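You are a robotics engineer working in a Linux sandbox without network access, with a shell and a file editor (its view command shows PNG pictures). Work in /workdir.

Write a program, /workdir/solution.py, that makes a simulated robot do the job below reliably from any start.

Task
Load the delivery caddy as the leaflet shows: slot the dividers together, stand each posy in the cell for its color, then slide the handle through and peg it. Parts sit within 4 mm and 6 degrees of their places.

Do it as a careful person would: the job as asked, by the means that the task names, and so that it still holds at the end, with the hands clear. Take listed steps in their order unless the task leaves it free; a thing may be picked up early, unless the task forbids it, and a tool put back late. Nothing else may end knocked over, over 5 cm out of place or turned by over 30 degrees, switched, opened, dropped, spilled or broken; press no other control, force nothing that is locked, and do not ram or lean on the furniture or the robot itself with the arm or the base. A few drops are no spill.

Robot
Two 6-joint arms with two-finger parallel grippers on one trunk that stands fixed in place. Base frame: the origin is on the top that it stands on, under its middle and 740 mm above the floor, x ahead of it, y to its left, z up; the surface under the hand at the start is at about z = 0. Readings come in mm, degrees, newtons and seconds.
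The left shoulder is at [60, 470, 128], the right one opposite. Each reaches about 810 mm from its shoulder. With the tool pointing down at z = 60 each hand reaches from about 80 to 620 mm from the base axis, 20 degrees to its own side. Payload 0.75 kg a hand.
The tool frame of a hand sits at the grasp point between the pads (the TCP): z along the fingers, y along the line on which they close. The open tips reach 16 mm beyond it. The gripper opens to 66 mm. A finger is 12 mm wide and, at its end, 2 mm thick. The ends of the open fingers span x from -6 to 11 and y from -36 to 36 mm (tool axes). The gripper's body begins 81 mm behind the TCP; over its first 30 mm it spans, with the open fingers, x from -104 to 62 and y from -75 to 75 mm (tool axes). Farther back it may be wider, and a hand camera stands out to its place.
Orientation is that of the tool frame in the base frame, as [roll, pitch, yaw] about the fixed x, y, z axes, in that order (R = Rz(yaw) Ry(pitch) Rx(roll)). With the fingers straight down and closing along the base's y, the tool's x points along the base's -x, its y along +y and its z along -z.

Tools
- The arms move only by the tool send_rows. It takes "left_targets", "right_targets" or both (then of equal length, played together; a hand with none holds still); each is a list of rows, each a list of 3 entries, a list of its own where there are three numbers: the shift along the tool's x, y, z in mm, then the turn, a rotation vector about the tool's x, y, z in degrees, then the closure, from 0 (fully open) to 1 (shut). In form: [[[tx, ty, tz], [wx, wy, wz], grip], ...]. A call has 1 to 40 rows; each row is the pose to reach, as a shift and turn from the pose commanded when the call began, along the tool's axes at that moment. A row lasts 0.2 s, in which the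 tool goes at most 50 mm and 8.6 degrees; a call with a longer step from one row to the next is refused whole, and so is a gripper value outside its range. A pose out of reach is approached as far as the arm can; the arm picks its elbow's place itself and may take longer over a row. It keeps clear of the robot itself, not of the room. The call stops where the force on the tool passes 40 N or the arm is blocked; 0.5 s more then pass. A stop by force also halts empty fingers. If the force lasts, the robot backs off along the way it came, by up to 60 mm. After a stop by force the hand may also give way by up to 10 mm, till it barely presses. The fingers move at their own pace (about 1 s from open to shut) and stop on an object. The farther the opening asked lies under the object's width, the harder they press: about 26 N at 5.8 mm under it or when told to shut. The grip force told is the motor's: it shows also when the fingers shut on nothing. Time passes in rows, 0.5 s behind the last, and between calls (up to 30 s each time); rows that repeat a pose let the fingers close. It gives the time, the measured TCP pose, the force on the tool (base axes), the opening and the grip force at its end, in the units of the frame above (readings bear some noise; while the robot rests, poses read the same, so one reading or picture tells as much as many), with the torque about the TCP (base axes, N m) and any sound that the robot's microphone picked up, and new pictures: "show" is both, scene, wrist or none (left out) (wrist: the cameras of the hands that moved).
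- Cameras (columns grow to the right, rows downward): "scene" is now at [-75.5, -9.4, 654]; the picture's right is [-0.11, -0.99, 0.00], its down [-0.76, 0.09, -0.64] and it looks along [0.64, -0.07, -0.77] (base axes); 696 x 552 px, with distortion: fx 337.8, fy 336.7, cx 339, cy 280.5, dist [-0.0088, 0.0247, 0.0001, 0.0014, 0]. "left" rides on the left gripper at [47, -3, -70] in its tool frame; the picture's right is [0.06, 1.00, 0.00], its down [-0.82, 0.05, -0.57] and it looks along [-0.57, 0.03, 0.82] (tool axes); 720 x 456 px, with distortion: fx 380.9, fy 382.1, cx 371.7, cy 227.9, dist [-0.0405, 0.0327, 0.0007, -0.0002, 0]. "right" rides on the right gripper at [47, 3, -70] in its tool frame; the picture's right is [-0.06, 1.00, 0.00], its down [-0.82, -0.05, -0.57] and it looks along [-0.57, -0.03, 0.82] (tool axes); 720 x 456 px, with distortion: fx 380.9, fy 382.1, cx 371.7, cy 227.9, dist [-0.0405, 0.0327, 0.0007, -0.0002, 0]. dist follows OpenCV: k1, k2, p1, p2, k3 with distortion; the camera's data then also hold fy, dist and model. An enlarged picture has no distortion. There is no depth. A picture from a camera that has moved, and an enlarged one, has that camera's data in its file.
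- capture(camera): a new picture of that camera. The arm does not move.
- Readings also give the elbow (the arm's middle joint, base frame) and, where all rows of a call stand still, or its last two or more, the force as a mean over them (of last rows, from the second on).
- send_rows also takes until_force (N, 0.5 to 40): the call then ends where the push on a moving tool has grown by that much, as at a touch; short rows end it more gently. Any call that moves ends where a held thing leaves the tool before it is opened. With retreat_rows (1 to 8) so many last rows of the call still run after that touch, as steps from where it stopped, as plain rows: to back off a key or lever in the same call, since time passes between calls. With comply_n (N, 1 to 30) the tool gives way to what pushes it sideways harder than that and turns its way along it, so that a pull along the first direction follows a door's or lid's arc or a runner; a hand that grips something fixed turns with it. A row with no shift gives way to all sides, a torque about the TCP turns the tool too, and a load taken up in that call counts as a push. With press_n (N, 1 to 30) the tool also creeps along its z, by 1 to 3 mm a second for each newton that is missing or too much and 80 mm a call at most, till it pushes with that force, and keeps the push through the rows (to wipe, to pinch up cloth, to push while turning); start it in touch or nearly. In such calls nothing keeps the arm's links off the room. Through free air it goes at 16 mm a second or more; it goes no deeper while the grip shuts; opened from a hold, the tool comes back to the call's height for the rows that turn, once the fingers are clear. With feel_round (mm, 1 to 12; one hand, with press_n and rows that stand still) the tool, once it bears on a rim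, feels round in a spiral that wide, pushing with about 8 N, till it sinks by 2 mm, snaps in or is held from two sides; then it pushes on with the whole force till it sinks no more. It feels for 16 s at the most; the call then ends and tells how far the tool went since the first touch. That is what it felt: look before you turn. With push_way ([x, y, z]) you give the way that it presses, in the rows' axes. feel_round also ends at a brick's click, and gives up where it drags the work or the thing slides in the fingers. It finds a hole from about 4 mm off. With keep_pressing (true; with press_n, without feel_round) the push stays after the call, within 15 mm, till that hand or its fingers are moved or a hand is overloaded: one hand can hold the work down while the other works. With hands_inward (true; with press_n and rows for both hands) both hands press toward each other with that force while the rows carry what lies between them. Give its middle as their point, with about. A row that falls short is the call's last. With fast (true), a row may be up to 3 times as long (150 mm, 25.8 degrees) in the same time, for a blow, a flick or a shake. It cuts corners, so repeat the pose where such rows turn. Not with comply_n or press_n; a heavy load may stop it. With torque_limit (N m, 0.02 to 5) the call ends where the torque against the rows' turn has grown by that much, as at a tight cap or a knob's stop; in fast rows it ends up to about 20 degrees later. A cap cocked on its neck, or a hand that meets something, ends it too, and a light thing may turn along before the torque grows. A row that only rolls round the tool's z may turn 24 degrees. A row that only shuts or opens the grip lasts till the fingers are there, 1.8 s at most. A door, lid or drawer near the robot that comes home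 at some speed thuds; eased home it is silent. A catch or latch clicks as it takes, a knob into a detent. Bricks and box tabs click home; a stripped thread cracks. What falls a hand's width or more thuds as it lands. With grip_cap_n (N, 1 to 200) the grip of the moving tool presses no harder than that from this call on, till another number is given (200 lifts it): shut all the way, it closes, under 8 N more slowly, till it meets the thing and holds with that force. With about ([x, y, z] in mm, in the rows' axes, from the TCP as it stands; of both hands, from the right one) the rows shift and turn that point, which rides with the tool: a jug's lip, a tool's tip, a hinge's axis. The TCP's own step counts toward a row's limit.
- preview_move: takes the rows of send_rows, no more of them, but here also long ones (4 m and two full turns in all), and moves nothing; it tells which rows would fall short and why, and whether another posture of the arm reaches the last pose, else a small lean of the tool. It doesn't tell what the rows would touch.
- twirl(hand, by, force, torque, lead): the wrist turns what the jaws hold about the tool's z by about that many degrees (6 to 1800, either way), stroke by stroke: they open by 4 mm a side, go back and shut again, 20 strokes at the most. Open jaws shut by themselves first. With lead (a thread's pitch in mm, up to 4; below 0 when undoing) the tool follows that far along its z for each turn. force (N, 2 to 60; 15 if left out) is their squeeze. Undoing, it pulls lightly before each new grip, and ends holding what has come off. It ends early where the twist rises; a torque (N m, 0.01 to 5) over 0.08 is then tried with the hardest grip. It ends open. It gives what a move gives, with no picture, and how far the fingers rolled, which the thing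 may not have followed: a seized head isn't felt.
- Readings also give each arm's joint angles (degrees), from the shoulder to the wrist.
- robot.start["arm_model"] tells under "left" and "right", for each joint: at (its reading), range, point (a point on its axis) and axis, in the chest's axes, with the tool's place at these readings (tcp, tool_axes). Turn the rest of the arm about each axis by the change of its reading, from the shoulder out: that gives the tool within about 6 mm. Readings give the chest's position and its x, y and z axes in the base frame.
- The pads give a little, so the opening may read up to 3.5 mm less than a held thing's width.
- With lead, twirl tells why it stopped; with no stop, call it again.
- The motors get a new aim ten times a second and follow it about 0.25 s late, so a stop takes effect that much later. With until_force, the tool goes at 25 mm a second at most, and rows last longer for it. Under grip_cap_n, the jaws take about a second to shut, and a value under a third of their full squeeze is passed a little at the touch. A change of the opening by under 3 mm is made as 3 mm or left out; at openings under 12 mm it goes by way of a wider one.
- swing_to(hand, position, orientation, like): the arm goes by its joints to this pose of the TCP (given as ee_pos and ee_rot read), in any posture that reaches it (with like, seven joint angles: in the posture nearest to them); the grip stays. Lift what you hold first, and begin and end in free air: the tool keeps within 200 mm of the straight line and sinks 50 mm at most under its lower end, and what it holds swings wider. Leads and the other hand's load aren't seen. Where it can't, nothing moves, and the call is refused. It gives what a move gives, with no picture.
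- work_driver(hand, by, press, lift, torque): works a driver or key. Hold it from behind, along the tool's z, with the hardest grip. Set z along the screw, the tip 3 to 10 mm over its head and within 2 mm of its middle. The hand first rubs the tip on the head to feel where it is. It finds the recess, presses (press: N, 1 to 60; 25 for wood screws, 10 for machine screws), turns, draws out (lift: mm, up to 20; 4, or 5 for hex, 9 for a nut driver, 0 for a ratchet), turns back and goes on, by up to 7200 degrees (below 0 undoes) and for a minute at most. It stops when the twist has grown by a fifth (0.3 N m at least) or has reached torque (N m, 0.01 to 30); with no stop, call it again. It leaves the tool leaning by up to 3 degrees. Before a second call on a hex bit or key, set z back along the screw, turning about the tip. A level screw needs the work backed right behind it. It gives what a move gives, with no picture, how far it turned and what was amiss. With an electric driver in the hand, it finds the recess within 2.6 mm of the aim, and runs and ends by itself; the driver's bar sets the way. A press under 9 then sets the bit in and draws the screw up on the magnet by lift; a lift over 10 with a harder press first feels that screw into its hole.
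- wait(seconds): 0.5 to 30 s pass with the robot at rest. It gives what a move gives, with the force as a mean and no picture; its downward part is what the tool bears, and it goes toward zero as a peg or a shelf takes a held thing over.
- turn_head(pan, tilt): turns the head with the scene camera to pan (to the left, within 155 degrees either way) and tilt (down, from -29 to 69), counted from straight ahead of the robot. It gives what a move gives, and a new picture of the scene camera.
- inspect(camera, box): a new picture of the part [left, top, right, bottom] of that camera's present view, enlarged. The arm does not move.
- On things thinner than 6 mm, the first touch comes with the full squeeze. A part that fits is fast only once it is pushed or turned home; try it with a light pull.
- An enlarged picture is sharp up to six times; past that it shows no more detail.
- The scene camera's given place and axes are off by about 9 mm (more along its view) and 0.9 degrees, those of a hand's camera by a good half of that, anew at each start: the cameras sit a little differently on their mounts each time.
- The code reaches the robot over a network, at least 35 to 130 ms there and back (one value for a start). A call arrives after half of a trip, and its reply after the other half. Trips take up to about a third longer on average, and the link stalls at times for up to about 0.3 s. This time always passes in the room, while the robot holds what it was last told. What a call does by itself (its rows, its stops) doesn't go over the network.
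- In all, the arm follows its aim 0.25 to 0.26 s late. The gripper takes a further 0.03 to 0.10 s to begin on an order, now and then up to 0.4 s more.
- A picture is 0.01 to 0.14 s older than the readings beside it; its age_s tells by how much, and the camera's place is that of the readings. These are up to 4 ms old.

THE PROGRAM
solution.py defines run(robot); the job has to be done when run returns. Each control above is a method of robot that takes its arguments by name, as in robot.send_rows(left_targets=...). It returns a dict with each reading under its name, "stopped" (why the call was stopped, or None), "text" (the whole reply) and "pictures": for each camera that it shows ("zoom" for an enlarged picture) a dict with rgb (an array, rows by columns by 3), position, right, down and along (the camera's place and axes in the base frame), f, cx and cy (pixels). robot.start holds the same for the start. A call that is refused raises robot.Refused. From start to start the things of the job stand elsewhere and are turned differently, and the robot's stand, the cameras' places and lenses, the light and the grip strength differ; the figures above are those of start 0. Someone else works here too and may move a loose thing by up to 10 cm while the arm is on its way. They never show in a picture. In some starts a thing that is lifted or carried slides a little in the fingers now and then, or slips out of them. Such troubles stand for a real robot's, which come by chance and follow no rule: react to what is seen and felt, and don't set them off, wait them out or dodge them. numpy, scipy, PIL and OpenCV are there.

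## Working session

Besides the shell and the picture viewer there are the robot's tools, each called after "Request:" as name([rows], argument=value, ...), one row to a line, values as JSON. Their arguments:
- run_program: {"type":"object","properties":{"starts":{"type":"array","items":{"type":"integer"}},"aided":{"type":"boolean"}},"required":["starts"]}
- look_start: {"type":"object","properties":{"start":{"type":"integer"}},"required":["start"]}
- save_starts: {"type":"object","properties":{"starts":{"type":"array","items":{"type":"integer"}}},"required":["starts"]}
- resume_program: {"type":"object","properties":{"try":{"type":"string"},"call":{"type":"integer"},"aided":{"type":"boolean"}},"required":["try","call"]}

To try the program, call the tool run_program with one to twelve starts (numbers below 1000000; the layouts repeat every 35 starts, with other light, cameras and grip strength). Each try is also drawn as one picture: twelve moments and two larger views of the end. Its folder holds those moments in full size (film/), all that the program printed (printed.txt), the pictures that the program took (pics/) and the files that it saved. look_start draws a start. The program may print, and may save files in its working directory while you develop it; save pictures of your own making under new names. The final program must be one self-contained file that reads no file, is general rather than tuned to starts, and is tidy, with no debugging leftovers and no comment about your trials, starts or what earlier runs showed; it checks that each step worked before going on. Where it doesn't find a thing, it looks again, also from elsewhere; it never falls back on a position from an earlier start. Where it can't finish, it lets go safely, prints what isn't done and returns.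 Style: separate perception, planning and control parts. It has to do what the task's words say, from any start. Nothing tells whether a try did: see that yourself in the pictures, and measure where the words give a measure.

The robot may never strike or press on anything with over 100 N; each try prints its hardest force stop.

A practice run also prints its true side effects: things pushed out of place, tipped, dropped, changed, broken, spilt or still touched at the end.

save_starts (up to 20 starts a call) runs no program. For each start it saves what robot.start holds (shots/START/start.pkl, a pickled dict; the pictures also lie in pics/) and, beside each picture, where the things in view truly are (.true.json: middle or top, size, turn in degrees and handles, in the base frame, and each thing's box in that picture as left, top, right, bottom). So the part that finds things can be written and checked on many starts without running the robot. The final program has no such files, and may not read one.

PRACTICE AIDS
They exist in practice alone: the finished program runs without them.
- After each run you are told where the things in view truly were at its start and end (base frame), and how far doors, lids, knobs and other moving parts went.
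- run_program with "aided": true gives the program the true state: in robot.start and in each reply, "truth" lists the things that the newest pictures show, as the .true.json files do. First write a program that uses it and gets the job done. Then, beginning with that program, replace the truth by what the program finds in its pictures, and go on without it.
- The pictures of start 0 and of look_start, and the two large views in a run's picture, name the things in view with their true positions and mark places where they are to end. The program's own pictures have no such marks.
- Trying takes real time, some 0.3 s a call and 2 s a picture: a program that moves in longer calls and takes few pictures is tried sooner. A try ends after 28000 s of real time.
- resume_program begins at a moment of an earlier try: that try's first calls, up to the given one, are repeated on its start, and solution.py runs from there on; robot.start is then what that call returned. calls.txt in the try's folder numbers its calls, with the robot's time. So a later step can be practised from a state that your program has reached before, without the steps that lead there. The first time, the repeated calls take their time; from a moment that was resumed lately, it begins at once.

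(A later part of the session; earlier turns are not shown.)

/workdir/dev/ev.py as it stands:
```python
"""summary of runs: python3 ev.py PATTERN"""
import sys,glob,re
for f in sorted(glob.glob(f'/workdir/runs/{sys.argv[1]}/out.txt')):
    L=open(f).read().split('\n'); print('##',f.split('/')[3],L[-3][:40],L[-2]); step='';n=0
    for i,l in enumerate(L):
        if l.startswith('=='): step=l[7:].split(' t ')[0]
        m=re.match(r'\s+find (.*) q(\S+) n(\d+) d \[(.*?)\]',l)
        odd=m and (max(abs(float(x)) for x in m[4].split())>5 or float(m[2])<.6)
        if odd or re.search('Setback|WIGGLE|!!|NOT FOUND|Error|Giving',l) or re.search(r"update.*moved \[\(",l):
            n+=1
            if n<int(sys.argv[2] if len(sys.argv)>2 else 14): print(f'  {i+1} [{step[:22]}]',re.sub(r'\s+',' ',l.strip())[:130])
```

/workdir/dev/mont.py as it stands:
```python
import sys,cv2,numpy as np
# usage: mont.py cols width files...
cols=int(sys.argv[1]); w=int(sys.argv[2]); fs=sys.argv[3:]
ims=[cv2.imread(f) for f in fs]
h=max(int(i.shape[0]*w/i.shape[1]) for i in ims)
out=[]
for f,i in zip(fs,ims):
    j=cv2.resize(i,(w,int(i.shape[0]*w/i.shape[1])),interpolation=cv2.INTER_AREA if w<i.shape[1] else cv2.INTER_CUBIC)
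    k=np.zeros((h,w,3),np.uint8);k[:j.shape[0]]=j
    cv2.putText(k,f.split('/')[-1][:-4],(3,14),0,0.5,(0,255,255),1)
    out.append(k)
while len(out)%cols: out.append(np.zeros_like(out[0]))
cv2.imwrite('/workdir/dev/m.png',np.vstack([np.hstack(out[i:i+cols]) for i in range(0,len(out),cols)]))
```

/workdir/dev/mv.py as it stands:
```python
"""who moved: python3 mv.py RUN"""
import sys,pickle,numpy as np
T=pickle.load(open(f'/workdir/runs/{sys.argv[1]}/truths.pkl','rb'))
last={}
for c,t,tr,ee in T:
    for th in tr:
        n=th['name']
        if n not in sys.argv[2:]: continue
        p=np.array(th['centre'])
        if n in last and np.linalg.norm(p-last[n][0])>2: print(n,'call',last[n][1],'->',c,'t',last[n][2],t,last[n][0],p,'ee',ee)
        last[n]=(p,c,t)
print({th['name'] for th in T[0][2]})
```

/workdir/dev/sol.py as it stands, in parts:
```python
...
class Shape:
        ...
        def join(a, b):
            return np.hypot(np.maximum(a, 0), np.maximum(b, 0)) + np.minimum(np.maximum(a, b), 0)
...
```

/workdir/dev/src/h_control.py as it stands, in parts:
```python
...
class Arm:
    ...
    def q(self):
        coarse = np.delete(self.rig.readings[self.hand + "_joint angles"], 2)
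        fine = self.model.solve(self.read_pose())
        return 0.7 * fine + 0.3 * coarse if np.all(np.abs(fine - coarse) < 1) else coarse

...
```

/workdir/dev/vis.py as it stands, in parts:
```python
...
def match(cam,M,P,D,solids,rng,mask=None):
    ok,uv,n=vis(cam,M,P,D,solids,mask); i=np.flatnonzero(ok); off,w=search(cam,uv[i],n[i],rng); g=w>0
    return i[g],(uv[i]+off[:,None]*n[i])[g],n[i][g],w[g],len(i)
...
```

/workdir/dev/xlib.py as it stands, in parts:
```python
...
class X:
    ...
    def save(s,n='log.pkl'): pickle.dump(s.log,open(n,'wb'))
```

```bash
cd /workdir/dev; python3 ev.py '022*' 12; sed -n '/== the right peg/,$p' ../runs/022_start241/out.txt | sed 's/  */ /g' | cut -c1-150 | head -40
```

```text
## 022_start235 The caddy is loaded. done 594 242 840
  61 [left short divider] find short divider q0.87 n336 d [ 2.8 6.7 -0.4 -0.1 -0. 0.2] o 17
  81 [yellow posy of the bac] NOT FOUND yellow posy [(0.56, 50)] call 204 o 23
  219 [handle] !! INJECT early release -1
  235 [handle] Setback: the handle is not in its place.
## 022_start237 The caddy is loaded. done 580 262 864
  107 [pink posy of the back ] Setback: the pink posy of the back row is not in its place.
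  239 [handle] !! INJECT early release -4
  249 [handle] find bar q0.91 n663 d [ -0.8 -0.2 -10. 8.4 -0.1 -0.2] o 83
  251 [handle] Setback: the handle is not in its place.
## 022_start238 The caddy is loaded. done 698 295 976
  2 [] Setback: the left hand's camera does not find the caddy.
  5 [] Setback: the left hand's camera does not find the caddy.
  8 [] update 8 lost [] moved [('caddy', [343.0, 15.0, 0.0])]
  222 [handle] !! INJECT early release -4
  232 [handle] find bar q0.95 n683 d [ 0.2 -0.5 -10.4 -8.5 0.1 -0.8] o 75
  234 [handle] Setback: the handle is not in its place.
## 022_start241 Not done: the right peg done 660 313 1013
  215 [handle] !! INJECT early release -4
  225 [handle] find bar q0.93 n673 d [ -0.3 0.2 -10.6 -8.4 -0.8 -0.2] o 75
  227 [handle] Setback: the handle is not in its place.
  262 [right peg] find peg q0.49 n82 d [ 2. -2.8 1.5 0. -0. 15.7] o 87
  263 [right peg] NOT FOUND peg [(0.49, 83)] call 508 o 88
  265 [right peg] Setback: the fingers missed the peg.
  270 [right peg] find peg q0.47 n80 d [-3.5 3.9 -1.5 0. -0. -1.9] o 89
  271 [right peg] NOT FOUND peg [(0.47, 81)] call 525 o 90
  273 [right peg] Setback: the fingers missed the peg.
  279 [right peg] find peg q0.52 n88 d [ 3. 2.2 0. 0. -0. 1.5] o 91
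  280 [right peg] NOT FOUND peg [(0.49, 83)] call 556 o 92
## 022_start248 The caddy is loaded. done 647 278 978
  219 [handle] update 4 lost [] moved [('peg', [417.0, 250.0, 8.0])]
  227 [handle] NOT FOUND peg [(0.39, 86), (0.39, 85)] call 486 o 76
  228 [handle] Setback: the peg is not where it was expected.
  230 [handle] update 7 lost [] moved [('peg', [418.0, 252.0, 7.0])]
  243 [handle] !! INJECT early release -1
  259 [handle] Setback: the handle is not in its place.
  262 [handle] update 11 lost [] moved [('peg', [172.0, -5.0, 7.0])]
## 022_start250 The caddy is loaded. done 581 251 867
  219 [handle] !! INJECT early release -1
  235 [handle] Setback: the handle is not in its place.
  269 [right peg] NOT FOUND peg [(0.58, 91)] call 534 o 92
## 022_start267 The caddy is loaded. done 635 267 952
  47 [middle short divider] find short divider q0.84 n282 d [ 0.6 -0. 1.9 0.7 -5.5 1. ] o 14
  210 [handle] update 2 lost [] moved [('peg', [476.0, 230.0, 8.0])]
  222 [handle] !! INJECT early release -1
  223 [handle] find bar q0.95 n922 d [-1. -0. 0.8 -0.4 7.3 0.7] o 75
  238 [handle] Setback: the handle is not in its place.
  256 [left peg] find peg q0.70 n165 d [ 3. 5.3 0.4 -0. -0. 0.3] o 85
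  271 [right peg] NOT FOUND peg [(0.23, 39), (0.26, 44)] call 573 o 91
  272 [right peg] Setback: the peg is not where it was expected.
  274 [right peg] update 8 lost [] moved [('peg', [458.0, 212.0, 7.0])]
## 022_start269 The caddy is loaded. done 584 245 871
  216 [handle] !! INJECT early release -4
  226 [handle] find bar q0.96 n791 d [ 1.2 0. -10.5 7.9 -3.2 0.4] o 76
  228 [handle] Setback: the handle is not in its place.
  265 [right peg] find peg q0.72 n236 d [-5.2 4.7 0.3 -0.1 0. -1.3] o 89
== the right peg t 663.0 real 739 call 505
 plan peg [470. 201. 8.] 7.5 Pick left lean 80 at -12 (7.9s) call 505
 find peg q0.49 n82 d [ 2. -2.8 1.5 0. -0. 15.7] o 87
 NOT FOUND peg [(0.49, 83)] call 508 o 88 
 grip 682.4 left [467.7 191.9 20.5] F [1.1, 0.0, 1.0] o 6.6 26.4 
Setback: the fingers missed the peg.
 RECOVER False call 514
 update 7 lost [] moved []
== the right peg t 685.1 real 772 call 522
 plan peg [472. 199. 10.] 9.3 Pick left lean 90 at -11 (9.2s) call 522
 find peg q0.47 n80 d [-3.5 3.9 -1.5 0. -0. -1.9] o 89
 NOT FOUND peg [(0.47, 81)] call 525 o 90 
 grip 705.0 left [459.1 198.1 17.2] F [-2.3, -0.1, 7.4] o 6.6 23.7 
Setback: the fingers missed the peg.
 RECOVER True call 535
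 update 10 lost [] moved []
 update 11 lost [] moved []
== the right peg t 721.7 real 823 call 552
 plan peg [468. 203. 8.] 10.4 Pick left lean 80 at -12 (6.6s) call 552
 find peg q0.52 n88 d [ 3. 2.2 0. 0. -0. 1.5] o 91
 NOT FOUND peg [(0.49, 83)] call 556 o 92 
 grip 744.4 left [467.2 197.6 19. ] F [0.7, -0.2, 2.7] o 6.6 26.4 
Setback: the fingers missed the peg.
 RECOVER False call 562
 update 14 lost [] moved []
== the right peg t 747.1 real 854 call 570
 plan peg [471. 205. 8.] 10.5 Pick left lean 110 at -12 (6.6s) call 570
 find peg q0.66 n67 d [11.1 19.4 -3.4 0. -0. -1. ] o 93
 find peg q0.79 n88 d [-0.7 -1.2 1.2 -0. 0. -0.5] o 94
 grip 770.6 left [476.9 215.4 19.9] F [-3.5, 4.0, 10.8] o 14.5 19.9 
 plan peg [484. 220. 23.] 4.7 Lay left (3.6s) call 580
 NOT FOUND peg [(0.46, 97), (0.43, 74), (0.47, 82)] call 584 o 95 
Setback: the peg is not where it was expected.
 RECOVER True call 584
 update 17 lost [] moved []
 update 18 lost [] moved []
== the right peg t 801.2 real 919 call 601
 plan peg [198. 470. 299.] 4.3 Lay left (3.8s) call 601
 find peg q0.54 n60 d [-17.9 3.4 -2.2 -2.9 18.2 -3.1] o 96
 plan peg [177. -0. 19.] 1.2 Pick right lean 90 at -12 (0.6s) call 610
```

```bash
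cd /workdir; sed -n '/== the right peg/,$p' runs/022_start241/out.txt | sed 's/  */ /g' | cut -c1-150 | tail -n +40; python3 dev/mont.py 2 1000 runs/022_start241/o0{87,89,93,95,96,97,98,99}*; cat dev/src/f_find.py dev/src/f_detect.py
```

```text
 plan peg [177. -0. 19.] 1.2 Pick right lean 90 at -12 (0.6s) call 610
 find peg q0.53 n156 d [ 7.8 3.6 -1.2 -0. 0. -3.6] o 97
 NOT FOUND peg [(0.48, 80)] call 614 o 98 
 grip 842.2 right [195. 11.9 27.6] F [1.9, 2.6, 6.0] o 0.0 0.2 
Setback: the fingers missed the peg.
 RECOVER False call 620
 update 21 lost [] moved []
== the right peg t 845.8 real 960 call 628
 plan peg [185. 3. 18.] 1.4 Pick right lean 90 at -12 (0.6s) call 628
 find peg q0.48 n156 d [-1.4 -0.5 -0. -0. 0. 2.2] o 99
 NOT FOUND peg [(0.44, 70)] call 630 o 100 
 grip 855.1 right [193.3 10.6 25. ] F [1.6, -1.1, 4.3] o 5.9 20.2 
Setback: the fingers missed the peg.
 RECOVER True call 636
 update 24 lost [] moved []
 update 25 lost [] moved []
== the right peg t 872.1 real 996 call 653
 plan peg [184. 3. 18.] 1.3 Pick right lean 90 at -12 (0.7s) call 653
 NOT FOUND peg [(0.44, 144), (0.44, 145)] call 657 o 101 
Setback: the peg is not where it was expected.
Giving up: too many setbacks.
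Not done: the right peg
done 660 313 1013


# ======================================================================================
# Perception: finding the parts of the kit by their colours and their edges
# ======================================================================================
TINTS = {"teal": (-0.35, -0.24), "wood": (0.15, 0.18), "card": (0.06, 0.11), "red": (0.64, -0.02),
         "white": (-0.085, -0.095), "pink": (0.52, -0.38), "purple": (0.15, -0.67), "yellow": (0.2, 0.98)}

Looks = namedtuple("Looks", "marks rests yaws spread quality")


def lattice(xs, ys, zs):
    return np.array(list(itertools.product(xs, ys, zs)), float)


def divider_looks(half):
    return Looks([("card", 1, lattice(np.linspace(8 - half, half - 8, 8), [0], (6, 22, 38)))],
                 [shift(0, 22, 2) @ turn(90 * X)], range(0, 360, 6), (5, 5, 1, 1, 1, 3), 0.68)


# Marks are (colour, weight, points); None stands for the thing's own colour, and points with a
# negative weight lie outside it. Rests are the ways it can lie on the table, the usual one first.
LOOKS = {
    "caddy": Looks([("teal", 1, np.vstack([lattice(range(-120, 121, 30), (-66, 66), (8, 50)), lattice((-131, 131), [0], (60, 100, 130))])),
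                    ("teal", -0.5, np.vstack([lattice(range(-120, 121, 40), [-82], [0]), lattice(range(-80, 81, 40), [82], [RIM])]))],
                   [np.eye(4)], range(-180, 0, 4), (6, 6, 0, 0, 0, 3), 0.6),
    "rack": Looks([("wood", 1, lattice(range(-128, 129, 32), (-44, -18, 18, 44), [12])),
                   ("wood", -0.5, np.vstack([lattice(range(-120, 121, 40), (-62, 62), [0]), lattice((-150, 150), (-40, 0, 40), [0])]))],
                  [np.eye(4)], range(0, 360, 4), (7, 7, 1, 0.2, 0.2, 2.5), 0.66),
    "posy": Looks([("white", 0.5, np.vstack([circle(19, 6, 6), circle(17, 36, 6)])), (None, 0.5, circle(11, 107, 8)),
                   ("white", -0.25, circle(38, 10, 12)), (None, -0.25, circle(32, 118, 12))],
                  [np.eye(4), shift(-40, 0, 26) @ turn(90 * Y)], range(0, 360, 10), (4, 4, 1, 0.3, 0.3, 5), 0.68),
    "bar": Looks([("wood", 1, lattice(range(-160, 161, 16), [0], [0])),
                  ("wood", -0.7, np.vstack([lattice(range(-150, 151, 50), (-28, 28), [0]), lattice((-186, 186), [0], [0])]))],
                 [shift(9 * Z), shift(9 * Z) @ turn(90 * X)], range(0, 180, 2), (6, 6, 1, 0.2, 0.2, 1.5), 0.8),
    "peg block": Looks([("card", 1, lattice(range(-38, 39, 19), (-11, 11), (8, 30))),
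                        ("card", -0.6, np.vstack([lattice((-30, 0, 30), (-30, 30), (0, 34)), lattice((-58, 58), [0], (0, 34))]))],
                       [np.eye(4)], range(0, 180, 10), (4, 4, 1, 0.2, 0.2, 5), 0.72),
    "peg": Looks([("red", 1, np.vstack([circle(4.5, 4, 4), circle(4.5, 16, 4), lattice([0], [0], (-4, -10, -16, -21))])),
                  ("red", -0.5, np.vstack([circle(9, -14, 4), lattice([0], [0], (29, -33))]))],
                 [shift(8 * Z) @ turn(90 * Y), shift(20 * Z) @ turn(180 * Y)], range(0, 360, 12), (2.5, 2.5, 1, 1, 1, 7), 0.56),
    "long divider": divider_looks(125), "short divider": divider_looks(61),
}


class Search:
    """Looks for things that rest on the table, in a wide view of it."""

    STEP, PAD = 3.0, 66
    GRID = np.stack(np.meshgrid(np.arange(-90, 760, STEP), np.arange(-620, 720, STEP), [0], indexing="ij"), -1)[:, :, 0]

    def __init__(self, view):
        self.view, self.likeness = view, {}
        tint, light = (image[..., 1:] for image in tints(view))
        for name, usual in TINTS.items():       # a thing may catch any part of the table's local light
            off = tint - np.float32(usual)
            missed = np.clip(-(off * light).sum(2) / ((light ** 2).sum(2) + 1e-6), 0, 1)[..., None]
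            self.likeness[name] = np.exp(-(norm(off + missed * light, axis=2) / (0.35 * norm(usual) + 0.025)) ** 4)

    def colour_match(self, thing, others):
        """The share of the thing that is in sight, and how well the worst of its colours shows there."""
        shares, matches = [], []
        for colour, weight, points in LOOKS[thing.kind].marks:
            if weight > 0:
                points = apply(thing.pose, points)
                shown = self.view.shows(points, others)
                likeness = self.view.at(self.likeness[colour or thing.colour], self.view.project(points[shown]))
                shares.append(shown.mean())
                matches.append(likeness.sum() / (len(likeness) + 0.5))
        return min(shares), min(matches)

    def outline_match(self, shape, rest, places):
        """How well the picture's edges follow a round shape that stands at each of the places."""
        eye = apply(inv(rest), (450, 0, 600))
        points, tangents = shape.edges_from(eye)
        facing = np.flatnonzero(~shape.hides(points, eye))[::3]
        poses = rotations(2, heading((self.view.eye - places).T)) @ rest
        pixels, ahead = (self.view.project(apply(poses, p[facing]) + places[:, None]) for p in (points, points + tangents))
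        return self.view.edge_support(pixels, (ahead - pixels)[..., ::-1] * [-1, 1], 5.0).mean(1)

    def guesses(self, kind, colour, rest, known, how_many):
        """The resting poses that match best in colour, in what the known things leave unexplained."""
        looks, view, hidden, layers = LOOKS[kind], self.view, self.view.blind.copy(), {}
        hidden[[0, -1]] = hidden[:, [0, -1]] = 1
        for thing in known:
            for piece in thing.shape.pieces:
                view.cover(apply(thing.pose, piece), 1, hidden)

        def layer(name, level):
            if (name, level) not in layers:
                seen = view.at(np.where(hidden, 0.3, self.likeness[name]), view.project(self.GRID + level * Z))
                layers[name, level] = np.pad(seen.astype(np.float32), self.PAD)
            return layers[name, level]

        round_here = isinstance(SHAPES[kind], TurnedShape) and abs(rest[2, 2]) > 0.9
        yaws = [0] if round_here else looks.yaws
        scores = np.zeros((len(yaws), *self.GRID.shape[:2]), np.float32)
        for score, yaw in zip(scores, yaws):
            for name, weight, points in looks.marks:
                for i, j, k in np.rint(apply(flat_pose(0, 0, yaw) @ rest, points) / self.STEP).astype(int):
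                    seen = layer(name or colour, k * self.STEP)[self.PAD + i:, self.PAD + j:]
                    score += weight / len(points) * seen[:score.shape[0], :score.shape[1]]
        if round_here:
            hopeful = scores[0] > 0.3
            scores[0, hopeful] += 1.5 * (self.outline_match(SHAPES[kind], rest, self.GRID[hopeful]) - 0.3)
        for _ in range(how_many):
            n, i, j = np.unravel_index(scores.argmax(), scores.shape)
            if scores[n, i, j] < 0.38:
                return
            yield shift(self.GRID[i, j]) @ flat_pose(0, 0, yaws[n]) @ rest
            alike = np.cos(np.radians(np.subtract(yaws, yaws[n]))) > 0.7
            scores[alike, max(0, i - 5):i + 6, max(0, j - 5):j + 6] = 0

    def resolves(self, pose):
        """Whether the view is sharp enough to make out a thing there."""
        return 0 < self.view.depth(pose[:3, 3]) < 1.35 * self.view.focal[0]

    def finds(self, kind, shape, colours, rests, known):
        """Things of the kind that rest in one of these ways and are not known yet, each with a rating."""
        looks = LOOKS[kind]
        for colour, (rank, rest) in itertools.product(colours, enumerate(rests)):
            for pose in filter(self.resolves, self.guesses(kind, colour, rest, known, 24 if colour == "white" else 10)):
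                fit = locate([self.view], shape, pose, looks.spread, known)
                thing = Thing(kind, fit.pose, colour)
                match = self.colour_match(thing, known)[1]
                if fit.merit > looks.quality and fit.share > 0.4 and match > 0.35:
                    yield fit.merit + 0.2 * match - 0.03 * rank, thing


# ======================================================================================
# Perception: the table, and what stands on it
# ======================================================================================
TONES = np.array([[1 / 3, 1 / 3, 1 / 3], [1, -1, 0], [0, 1, -1]], np.float32).T


def tints(view):
    """Brightness, red over green and green over blue (logarithms) against the bare table's, which
    changes smoothly from place to place with the light; and that change from its usual look."""
    tones = view.log @ TONES
    size = view.size * 640 // view.size[0]
    small = cv2.GaussianBlur(cv2.resize(tones, size, interpolation=cv2.INTER_AREA), (0, 0), 1.0)
    pixels = (np.stack(np.meshgrid(*map(np.arange, size)), -1) + 0.5) * view.size / size - 0.5
    x, y = np.clip((view.on_level(pixels, 0)[:, :2] - (330, 0)) / (400, 700), -1, 1).T
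    change = norm(np.hypot(cv2.Sobel(small, -1, 1, 0), cv2.Sobel(small, -1, 0, 1)) / (0.36, 0.09, 0.11), axis=2)
    smooth = (change < 1) & (np.maximum(abs(x), abs(y)) < 1).reshape(change.shape) & (view.at(view.blind, pixels) == 0)
    smooth = cv2.morphologyEx(smooth.astype(np.uint8), cv2.MORPH_OPEN, np.ones((3, 3)))
    _, labels, stats, _ = cv2.connectedComponentsWithStats(smooth, connectivity=4)
    if len(stats) < 2:
        return 0 * tones, 0 * tones
    terms, sample = np.polynomial.legendre.legvander2d(x, y, (2, 4)), np.flatnonzero(smooth)[::5]
    a, b = terms[sample], small.reshape(-1, 3)[sample]
    weight = 1.0 * (labels.ravel()[sample] == 1 + stats[1:, 4].argmax())
    stiffness = np.diag([0] + [0.001] * 4 + [0.004] * 10)
    for slack in (2, 1.5, 1, 1, 1):
        table = np.linalg.solve(a.T @ (a * weight[:, None]) + stiffness * weight.sum(), a.T @ (b * weight[:, None]))
        weight = 1 / (1 + (((b - a @ table) / (0.2, 0.03, 0.04) / slack) ** 2).sum(1)) ** 2
    local = cv2.resize((terms @ table).reshape(small.shape).astype(np.float32), view.size)
    return tones - local, local - np.median(b[weight >= 0.3 * weight.max()], axis=0)


class Clutter:
    """The room that things other than the kit may take up: as much as their outlines allow."""

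    LOW, CELLS, STEP = np.array([-100.0, -800.0, 5.0]), (100, 160, 40), 10.0
    TALLEST = 300.0

    def __init__(self):
        self.field = np.full(self.CELLS, self.TALLEST)

    def carve(self, view, things):
        tint = tints(view)[0]
        bare = (norm(tint[..., 1:] / (0.06, 0.08), axis=2) < 1) & (np.abs(tint[..., 0] + 0.2) < 0.45)
        per_mm = view.focal[0] / 750
        known = view.blind.copy()
        for thing in things:
            for piece in thing.shape.pieces:
                view.cover(apply(thing.pose, piece), 6 * per_mm, known)
        strange = (~bare & (known == 0)).astype(np.uint8)
        for operation, width in ((cv2.MORPH_OPEN, 7), (cv2.MORPH_CLOSE, 24)):
            strange = cv2.morphologyEx(strange, operation, np.ones((int(width * per_mm) + 1,) * 2))
        points = self.LOW + self.STEP * np.moveaxis(np.indices(self.CELLS), 0, -1)
        pixels = view.project(points)
        possible = ((pixels[..., :1, :] > 0) & (pixels[..., :1, :] < view.size)).all(-1)
        off_the_feet = norm(np.abs(points[..., :2]) - SHOULDER[:2], axis=-1) > 130
        possible = possible & off_the_feet & (points[..., 0] > 0) & (points[..., 2] < self.TALLEST)
        seen, hidden = (np.cumprod(possible & (view.at(mask, pixels) > 0), axis=2).sum(2).astype(np.uint8)
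                        for mask in (strange, strange | known))
        heights = np.minimum(hidden, cv2.dilate(seen, np.ones((3, 11))))
        solid = np.arange(self.CELLS[2]) < heights[..., None]
        solid[-1] = True
        self.field = self.STEP * np.where(solid, 0.5 - distance_transform_edt(solid), distance_transform_edt(~solid) - 0.5)

    def distance(self, points):
        return map_coordinates(self.field, np.moveaxis((points - self.LOW) / self.STEP, -1, 0), order=1, mode="nearest")
```

View /workdir/dev/m.png

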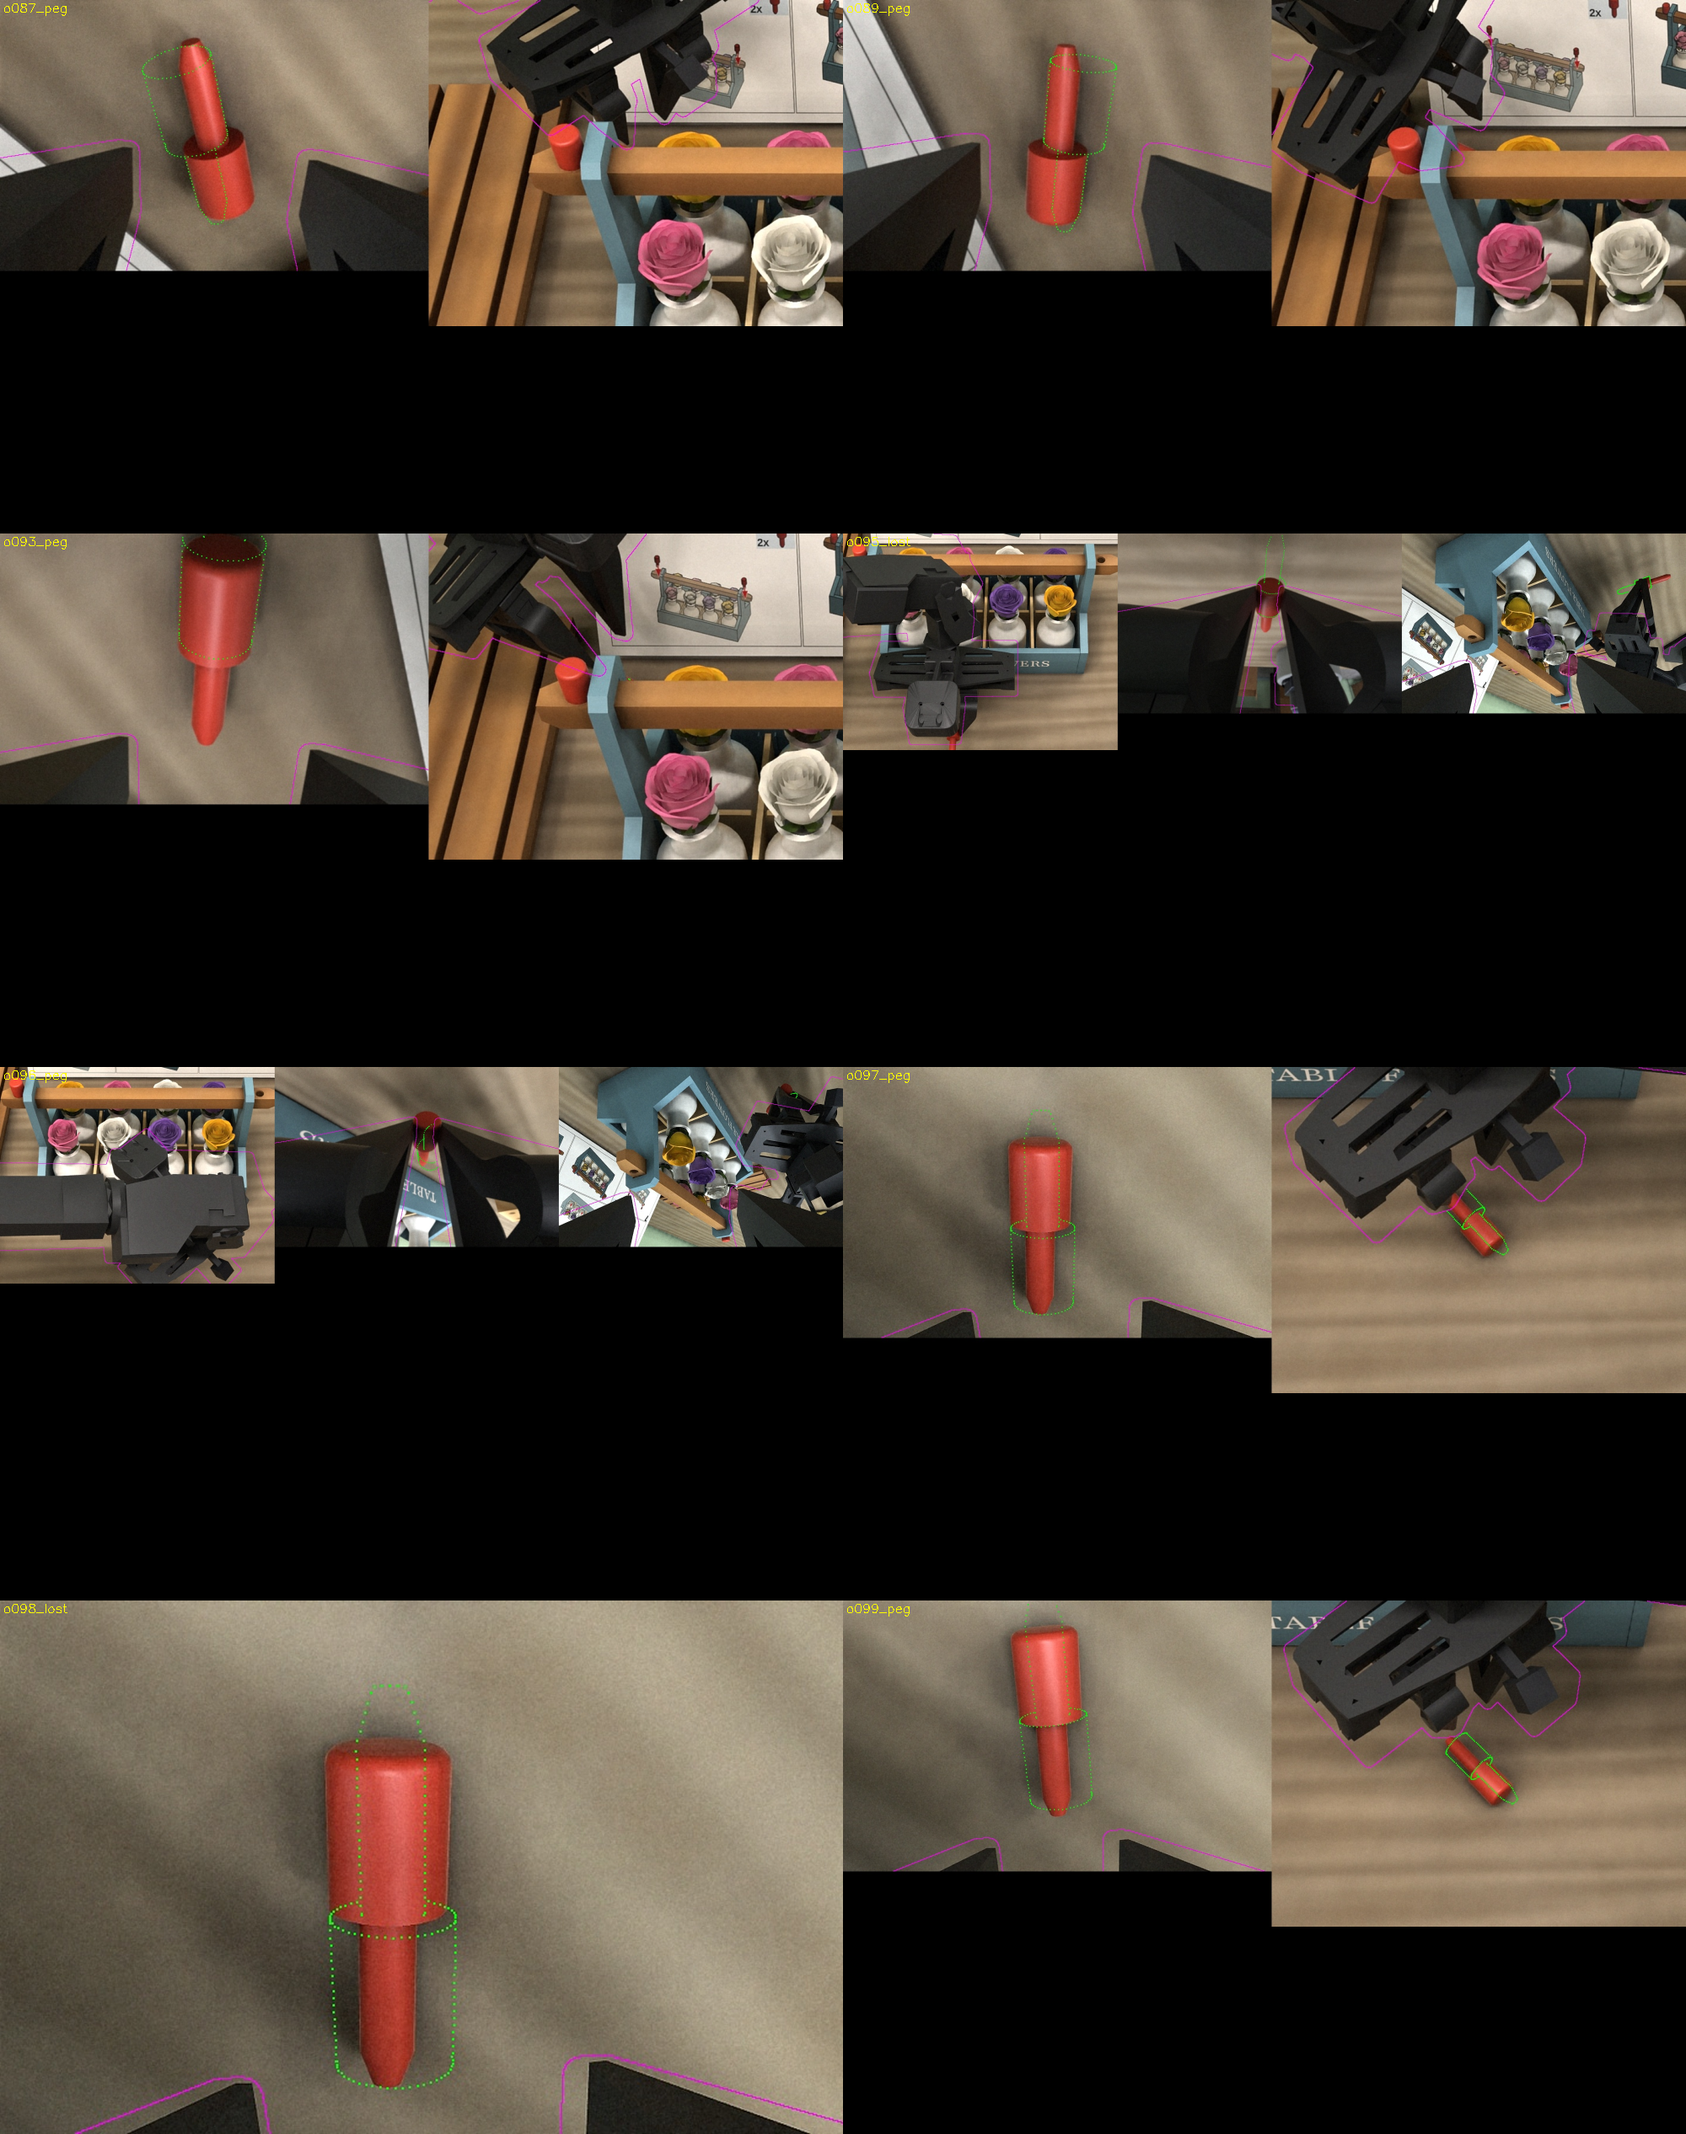

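```bash
cd /workdir/dev; cat > qs.py <<'E'
import sys,glob,re,collections,numpy as np
D=collections.defaultdict(list)
for f in sorted(sum([glob.glob(f'/workdir/runs/{p}/out.txt') for p in sys.argv[1:]],[])):
    L=open(f).read().split('\n')
    for i,l in enumerate(L[:-1]):
        m=re.match(r'\s+find (.*) q(\S+) n(\d+) d \[(.*?)\].* o (\d+)',l)
        if not m: continue
        k=m[1].split()[-1] if 'posy' in m[1] else m[1]
        ctx='pre' if 'Pick' in L[i-1] else 'wrist' if 'Pick' in L[i-2] and 'find' in L[i-1] else 'seat' if L[i+1].startswith('   seat') else 'hand'
        D[k,ctx].append((float(m[2]),int(m[3]),f.split('/')[3].replace('_start','/'),int(m[5])))
for k,v in sorted(D.items()):
    if k[1]=='wrist' or k[0]=='caddy': continue
    v.sort(); print(k,len(v),np.percentile([x[0] for x in v],[5,50]).round(2),' '.join(f'{q}/{n}@{r}:{o}' for q,n,r,o in v[:8 if k[0]=='peg' else 4]))
E
python3 qs.py '016*' '019*' '021*' '022*'
```

```text
('bar', 'hand') 169 [0.91 0.95] 0.89/651@022/241:74 0.9/541@019/209:62 0.9/568@022/241:79 0.9/655@022/241:78
('bar', 'pre') 52 [0.93 0.95] 0.9/435@021/212:76 0.92/329@021/221:70 0.92/385@022/237:84 0.93/398@022/238:76
('bar', 'seat') 58 [0.91 0.95] 0.89/651@019/209:63 0.91/561@022/238:95 0.91/656@022/238:81 0.91/663@022/237:83
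('long divider', 'hand') 128 [0.83 0.9 ] 0.8/483@021/225:8 0.81/483@019/187:3 0.81/558@021/225:6 0.82/882@016/145:2
('long divider', 'pre') 40 [0.88 0.93] 0.87/465@021/225:1 0.88/569@021/215:1 0.88/589@019/179:1 0.89/565@019/186:1
('long divider', 'seat') 40 [0.85 0.89] 0.8/508@019/187:5 0.83/643@021/226:6 0.85/581@021/234:6 0.85/816@021/216:6
('peg', 'hand') 175 [0.72 0.81] 0.54/60@022/241:96 0.65/90@019/209:69 0.67/98@016/154:69 0.67/126@019/207:74 0.68/69@016/158:59 0.68/91@019/187:72 0.7/110@016/158:72 0.71/57@016/158:68
('peg', 'pre') 109 [0.62 0.75] 0.47/80@022/241:89 0.48/156@022/241:99 0.49/82@022/241:87 0.52/88@022/241:91 0.53/156@022/241:97 0.61/196@021/213:95 0.64/198@022/238:91 0.65/213@022/248:97
('peg', 'seat') 129 [0.76 0.88] 0.71/128@021/234:89 0.73/124@019/187:74 0.73/181@021/213:99 0.74/180@021/215:86 0.75/134@021/225:102 0.75/174@021/229:92 0.76/158@021/229:94 0.77/132@021/212:99
('peg block', 'hand') 12 [0.8  0.86] 0.79/46@022/250:71 0.81/46@021/215:73 0.83/115@022/250:70 0.84/69@019/180:61
('posy', 'hand') 659 [0.69 0.86] 0.63/121@016/158:47 0.64/144@016/145:42 0.65/55@016/142:36 0.65/66@016/147:71
('posy', 'pre') 336 [0.65 0.78] 0.5/74@021/215:37 0.6/125@022/235:42 0.62/85@016/154:45 0.62/105@016/151:51
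('posy', 'seat') 633 [0.78 0.92] 0.68/171@016/142:41 0.69/154@016/145:52 0.71/121@016/158:25 0.71/181@016/145:39
('short divider', 'hand') 257 [0.84 0.91] 0.51/203@021/225:27 0.7/279@016/147:11 0.81/171@019/187:12 0.81/262@021/215:9
('short divider', 'pre') 120 [0.85 0.95] 0.77/190@021/231:17 0.81/163@022/241:12 0.82/226@021/231:7 0.84/210@021/225:20
('short divider', 'seat') 120 [0.9  0.97] 0.84/200@022/241:11 0.87/165@022/267:16 0.88/184@022/241:16 0.9/168@022/267:11
```

```bash
cd /workdir; f(){ sed -n "$2" runs/$1/out.txt | sed 's/  */ /g' | cut -c1-150; echo; }; f 022_start237 95,122p; f 022_start238 1,12p; f 022_start248 217,234p; f 022_start267 '208,211p;269,280p'; f 021_start225 '/o 27$/,+8p'; cd dev; python3 mv.py 022_start238 'delivery caddy' | cut -c1-200; cd ..; python3 dev/mont.py 2 900 runs/022_start248/o076* runs/022_start267/o091* runs/021_start225/o027* runs/021_start213/o095*
```

```text
 find pink posy q0.83 n174 d [-1.8 1. 2.2 -0.1 0.2 -0. ] o 27
 find pink posy q0.83 n89 d [ 0.3 0.1 -0.1 0. 0. -0. ] o 28
 grip 324.5 right [ 186.6 -193.6 76.2] F [-0.6, -0.2, 6.1] o 29.5 16.8 
 plan pink posy [ 189. -193. 50.] 0.1 Insert right (0.0s) call 217
 find pink posy q0.77 n109 d [-2. -0.2 1.8 1.1 3.8 -0.5] o 29
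 stage [ 0.4 0.4 1. 0.2 0. -0.1] F [0.4, -0.5, -4.3] o 29.4
 stage [-0.6 -0.2 -1.2 0.1 0.1 -0. ] F [1.3, 1.1, 1.3] o 29.4
 find pink posy q0.87 n55 d [ 1.2 -0.2 -0.6 0.1 0.2 -0.1] o 30
 stage [-0.2 0.8 -0.7 0. 0.2 -0.1] F [-2.6, -5.8, -1.4] o 29.2
 stage [ 1.5 1.9 3.3 0.3 -0.4 0.4] F [-0.1, 4.4, 5.3] o 29.2
 find pink posy q0.93 n177 d [ 0.3 2.8 2.4 -0.3 0.2 -0. ] o 31
 seat the pink posy of the back row False [-2.8 0.4 1.9]
Setback: the pink posy of the back row is not in its place.
 RECOVER False call 239
 update 4 lost [] moved []
== the pink posy of the back row t 346.8 real 381 call 247
 plan pink posy [386. 60. 12.] 0.1 Pick right lean 45 at -4 (0.2s) call 247
 plan pink posy [ 409. -204. -1.] 1.3 Pick right lean 45 at -2 (0.1s) call 247
 find pink posy q0.92 n97 d [ 0.1 0.2 -0.1 -0. 0. -0. ] o 32
 find pink posy q0.91 n86 d [ 0. 0. -0. -0. 0. -0.] o 33
 grip 358.8 right [384.7 60.1 87.5] F [-2.8, -6.6, -0.1] o 29.4 17.1 
 plan pink posy [385. 62. 61.] 0.1 Insert right (0.0s) call 255
 find pink posy q0.82 n118 d [-1.4 -0.8 0.5 0.3 0.6 -0.2] o 34
 stage [-0.1 -0.5 -0.2 -0.1 0.1 -0. ] F [0.6, -0.3, -5.6] o 29.4
 stage [-0.4 -1.3 -1.4 -0.2 0.2 -0.1] F [0.3, 2.1, 1.2] o 29.4
 find pink posy q0.90 n57 d [ 0.4 0.3 0.1 -0.2 0. 0.1] o 35
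 stage [ 0. -0.1 -0.4 0. -0. -0.1] F [0.9, 1.2, -0.2] o 29.4
 stage [ 0.1 -0.7 2.5 -0.2 -0.1 0. ] F [-1.0, -0.7, 2.7] o 29.4

 update 1 lost [] moved []
Setback: the left hand's camera does not find the caddy.
 RECOVER False call 56
 update 4 lost [] moved []
Setback: the left hand's camera does not find the caddy.
 RECOVER True call 108
 update 7 lost [] moved []
 update 8 lost [] moved [('caddy', [343.0, 15.0, 0.0])]
calib [-0.2 -0. 0.1 4.9 -2.5 -2.1 1.5 -0.1 0.7 -0.4 -0.2 0.9 4.7 -9. 0.8 0.1 -0.1 0.4] [8.5 1. 1.1 2.1 2. 1. 1.6]
calib [ -0.5 -0.5 0.1 -0.8 0.1 -1. -1.9 3.7 0.5 -0. 0.4 -0.2 -5. -16.7 -2.2 -0. 0.4 -0.4] [0.5 1.1 0.9 0.5 0.5 0.5 0.8]
== the long divider t 312.0 real 289 call 171
 plan long divider [407. 260. 6.] 0.5 Pick left lean 0 at -18 (0.3s) call 171

 update 2 lost ['peg'] moved []
 update 3 lost ['peg'] moved []
 update 4 lost [] moved [('peg', [417.0, 250.0, 8.0])]
 plan peg [334. 236. 8.] 6.3 Pick left lean 130 at -11 (10.6s) call 465
 find peg q0.89 n231 d [ 0. 0.2 -0.4 -0.1 0. -1.3] o 73
 find peg q0.86 n145 d [ 0.1 0.4 0.2 -0. 0. -0.1] o 74
 grip 660.9 left [331.3 232. 18.6] F [-0.5, 1.6, 3.9] o 14.7 18.0 
 plan peg [333. 238. 30.] 5.0 Lay left (3.1s) call 474
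 find peg q0.81 n126 d [ 1.2 -0.3 -0.3 -0.5 1.1 -0.3] o 75
 plan peg [417. 250. 8.] 7.9 Pick left lean 90 at -12 (7.3s) call 482
 NOT FOUND peg [(0.39, 86), (0.39, 85)] call 486 o 76 
Setback: the peg is not where it was expected.
 RECOVER False call 486
 update 7 lost [] moved [('peg', [418.0, 252.0, 7.0])]
== the handle t 696.2 real 747 call 494
 plan peg [418. 252. 7.] 6.7 Pick left lean 90 at -12 (14.3s) call 494
 find peg q0.77 n163 d [-0.8 0.2 -0. 0.1 0.9 0. ] o 77
 find peg q0.75 n128 d [-0.5 -0.1 -1.1 0. 0. -0.3] o 78

 seat the purple posy of the front row True [-1.6 0.2 1.8]
== the handle t 621.6 real 638 call 445
 update 2 lost [] moved [('peg', [476.0, 230.0, 8.0])]
 plan peg [254. 225. 8.] 4.6 Pick left lean 110 at -12 (8.7s) call 453
== the right peg t 785.6 real 843 call 570
 plan peg [476. 230. 8.] 5.9 Pick left lean 130 at -11 (7.1s) call 570
 NOT FOUND peg [(0.23, 39), (0.26, 44)] call 573 o 91 
Setback: the peg is not where it was expected.
 RECOVER False call 573
 update 8 lost [] moved [('peg', [458.0, 212.0, 7.0])]
== the right peg t 797.4 real 868 call 581
 plan peg [458. 212. 7.] 5.5 Pick left lean 90 at -12 (8.3s) call 581
 find peg q0.69 n108 d [ 1.5 1.6 -0.9 0. -0.1 -0.5] o 92
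 find peg q0.74 n116 d [ 0.3 0.1 -1. 0. -0. 0.4] o 93
 grip 824.3 left [470.7 223.1 17.8] F [-3.8, 3.2, 7.7] o 14.6 19.6 
 plan peg [460. 212. 23.] 4.1 Lay left (4.3s) call 593

 find short divider q0.51 n203 d [ 3. -0.3 9.2 0.1 24.5 0.8] o 27
 plan short divider [406. 98. 53.] 3.1 Insert left (0.2s) call 319
 find short divider q0.88 n346 d [ 0.7 0.7 0.5 -0.3 7.3 -1.9] o 28
 stage [-0.9 -0.2 -0. 0.1 -0. 0.2] F [0.2, -1.4, 1.5] o 2.7
 stage [ 0.1 -0.6 -0.3 0.1 -0.1 -0.2] F [-0.7, -1.4, 2.5] o 2.7
 stage [-0.2 -0.6 -1. 0. 0. -0.1] F [-3.6, 5.1, 0.1] o 2.7
 stage [-1.1 -2.1 1.6 -0.2 0.1 -0.1] F [-6.9, 5.5, 1.8] o 2.7
 WIGGLE short divider 2.0 lag 6.8 call 329
 stage [ 0.7 1.2 -0.3 -0. -0. -0. ] F [-2.1, 6.7, 0.9] o 2.7

delivery caddy call 15 -> 16 t None 35.1 [336. -19.  87.] [341.  35.  87.] ee [[236.6, -39.8, 279.6], [208.2, -469.7, 307.2]]
{'long divider', 'delivery caddy', 'handle peg', 'table posy', 'short divider', 'handle bar'}
```

View /workdir/dev/m.png

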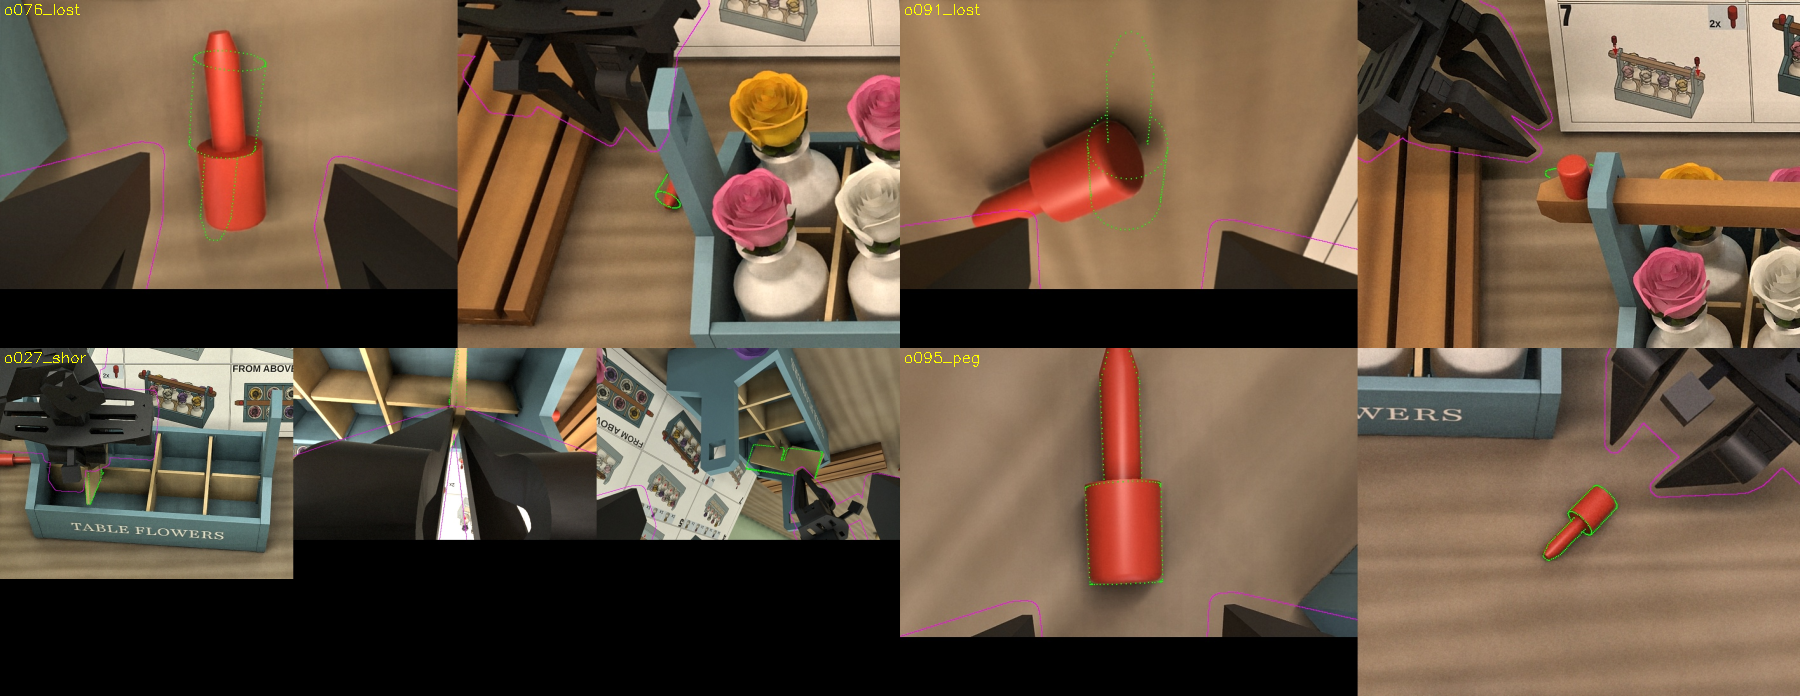

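```bash
cd /workdir; grep -n "find.*posy" runs/022_start237/out.txt | sed 's/  */ /g' | sed -n '1,5p;21,24p'; ls runs/022_start237/pics | grep png | tail -22 | tr '\n' ' '; python3 - <<'E'
from PIL import Image
import glob
a=Image.open(glob.glob('/workdir/runs/022_start237/o027*')[0]); b=Image.open(glob.glob('/workdir/runs/022_start237/o029*')[0]); print(a.size,b.size)
m=Image.new('RGB',(1500,1000)); m.paste(a,(0,0)); m.paste(b.resize((1500,388)),(0,560)); m.crop((0,0,1500,950)).save('/workdir/dev/m.png')
E
```

```text
80: find yellow posy q0.84 n183 d [-0.8 0.3 1.8 -0.2 -0.1 0. ] o 22
81: find yellow posy q0.77 n86 d [ 0. 0.3 -0.1 0. 0.1 -0. ] o 23
84: find yellow posy q0.89 n175 d [ 0.1 -1.6 -0.2 -0.2 0.5 0.1] o 24
87: find yellow posy q0.88 n99 d [ 0.2 0.3 -0.3 -0.3 0.2 0.1] o 25
90: find yellow posy q0.93 n167 d [ 0.5 -0.6 2.3 -0.2 0.1 -0. ] o 26
143: find white posy q0.80 n149 d [-1.4 0.9 1.8 -0. 0.1 0. ] o 42
144: find white posy q0.75 n75 d [ 0.1 0. -0. 0. 0. -0. ] o 43
147: find white posy q0.84 n121 d [-0.2 -0.4 0.1 0.2 0. -0.1] o 44
150: find white posy q0.87 n48 d [ 0.4 -0.9 0.5 0.1 0.9 -0.1] o 45
571_zoom.png 575_zoom.png 576_left.png 577_zoom.png 582_zoom.png 583_left.png 584_zoom.png 587_zoom.png 588_zoom.png 589_scene.png 595_zoom.png 596_zoom.png 597_right.png 603_zoom.png 604_zoom.png 605_right.png 610_zoom.png 611_zoom.png 612_right.png 614_zoom.png 615_zoom.png 616_zoom.png (1416, 549) (2136, 549)
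```

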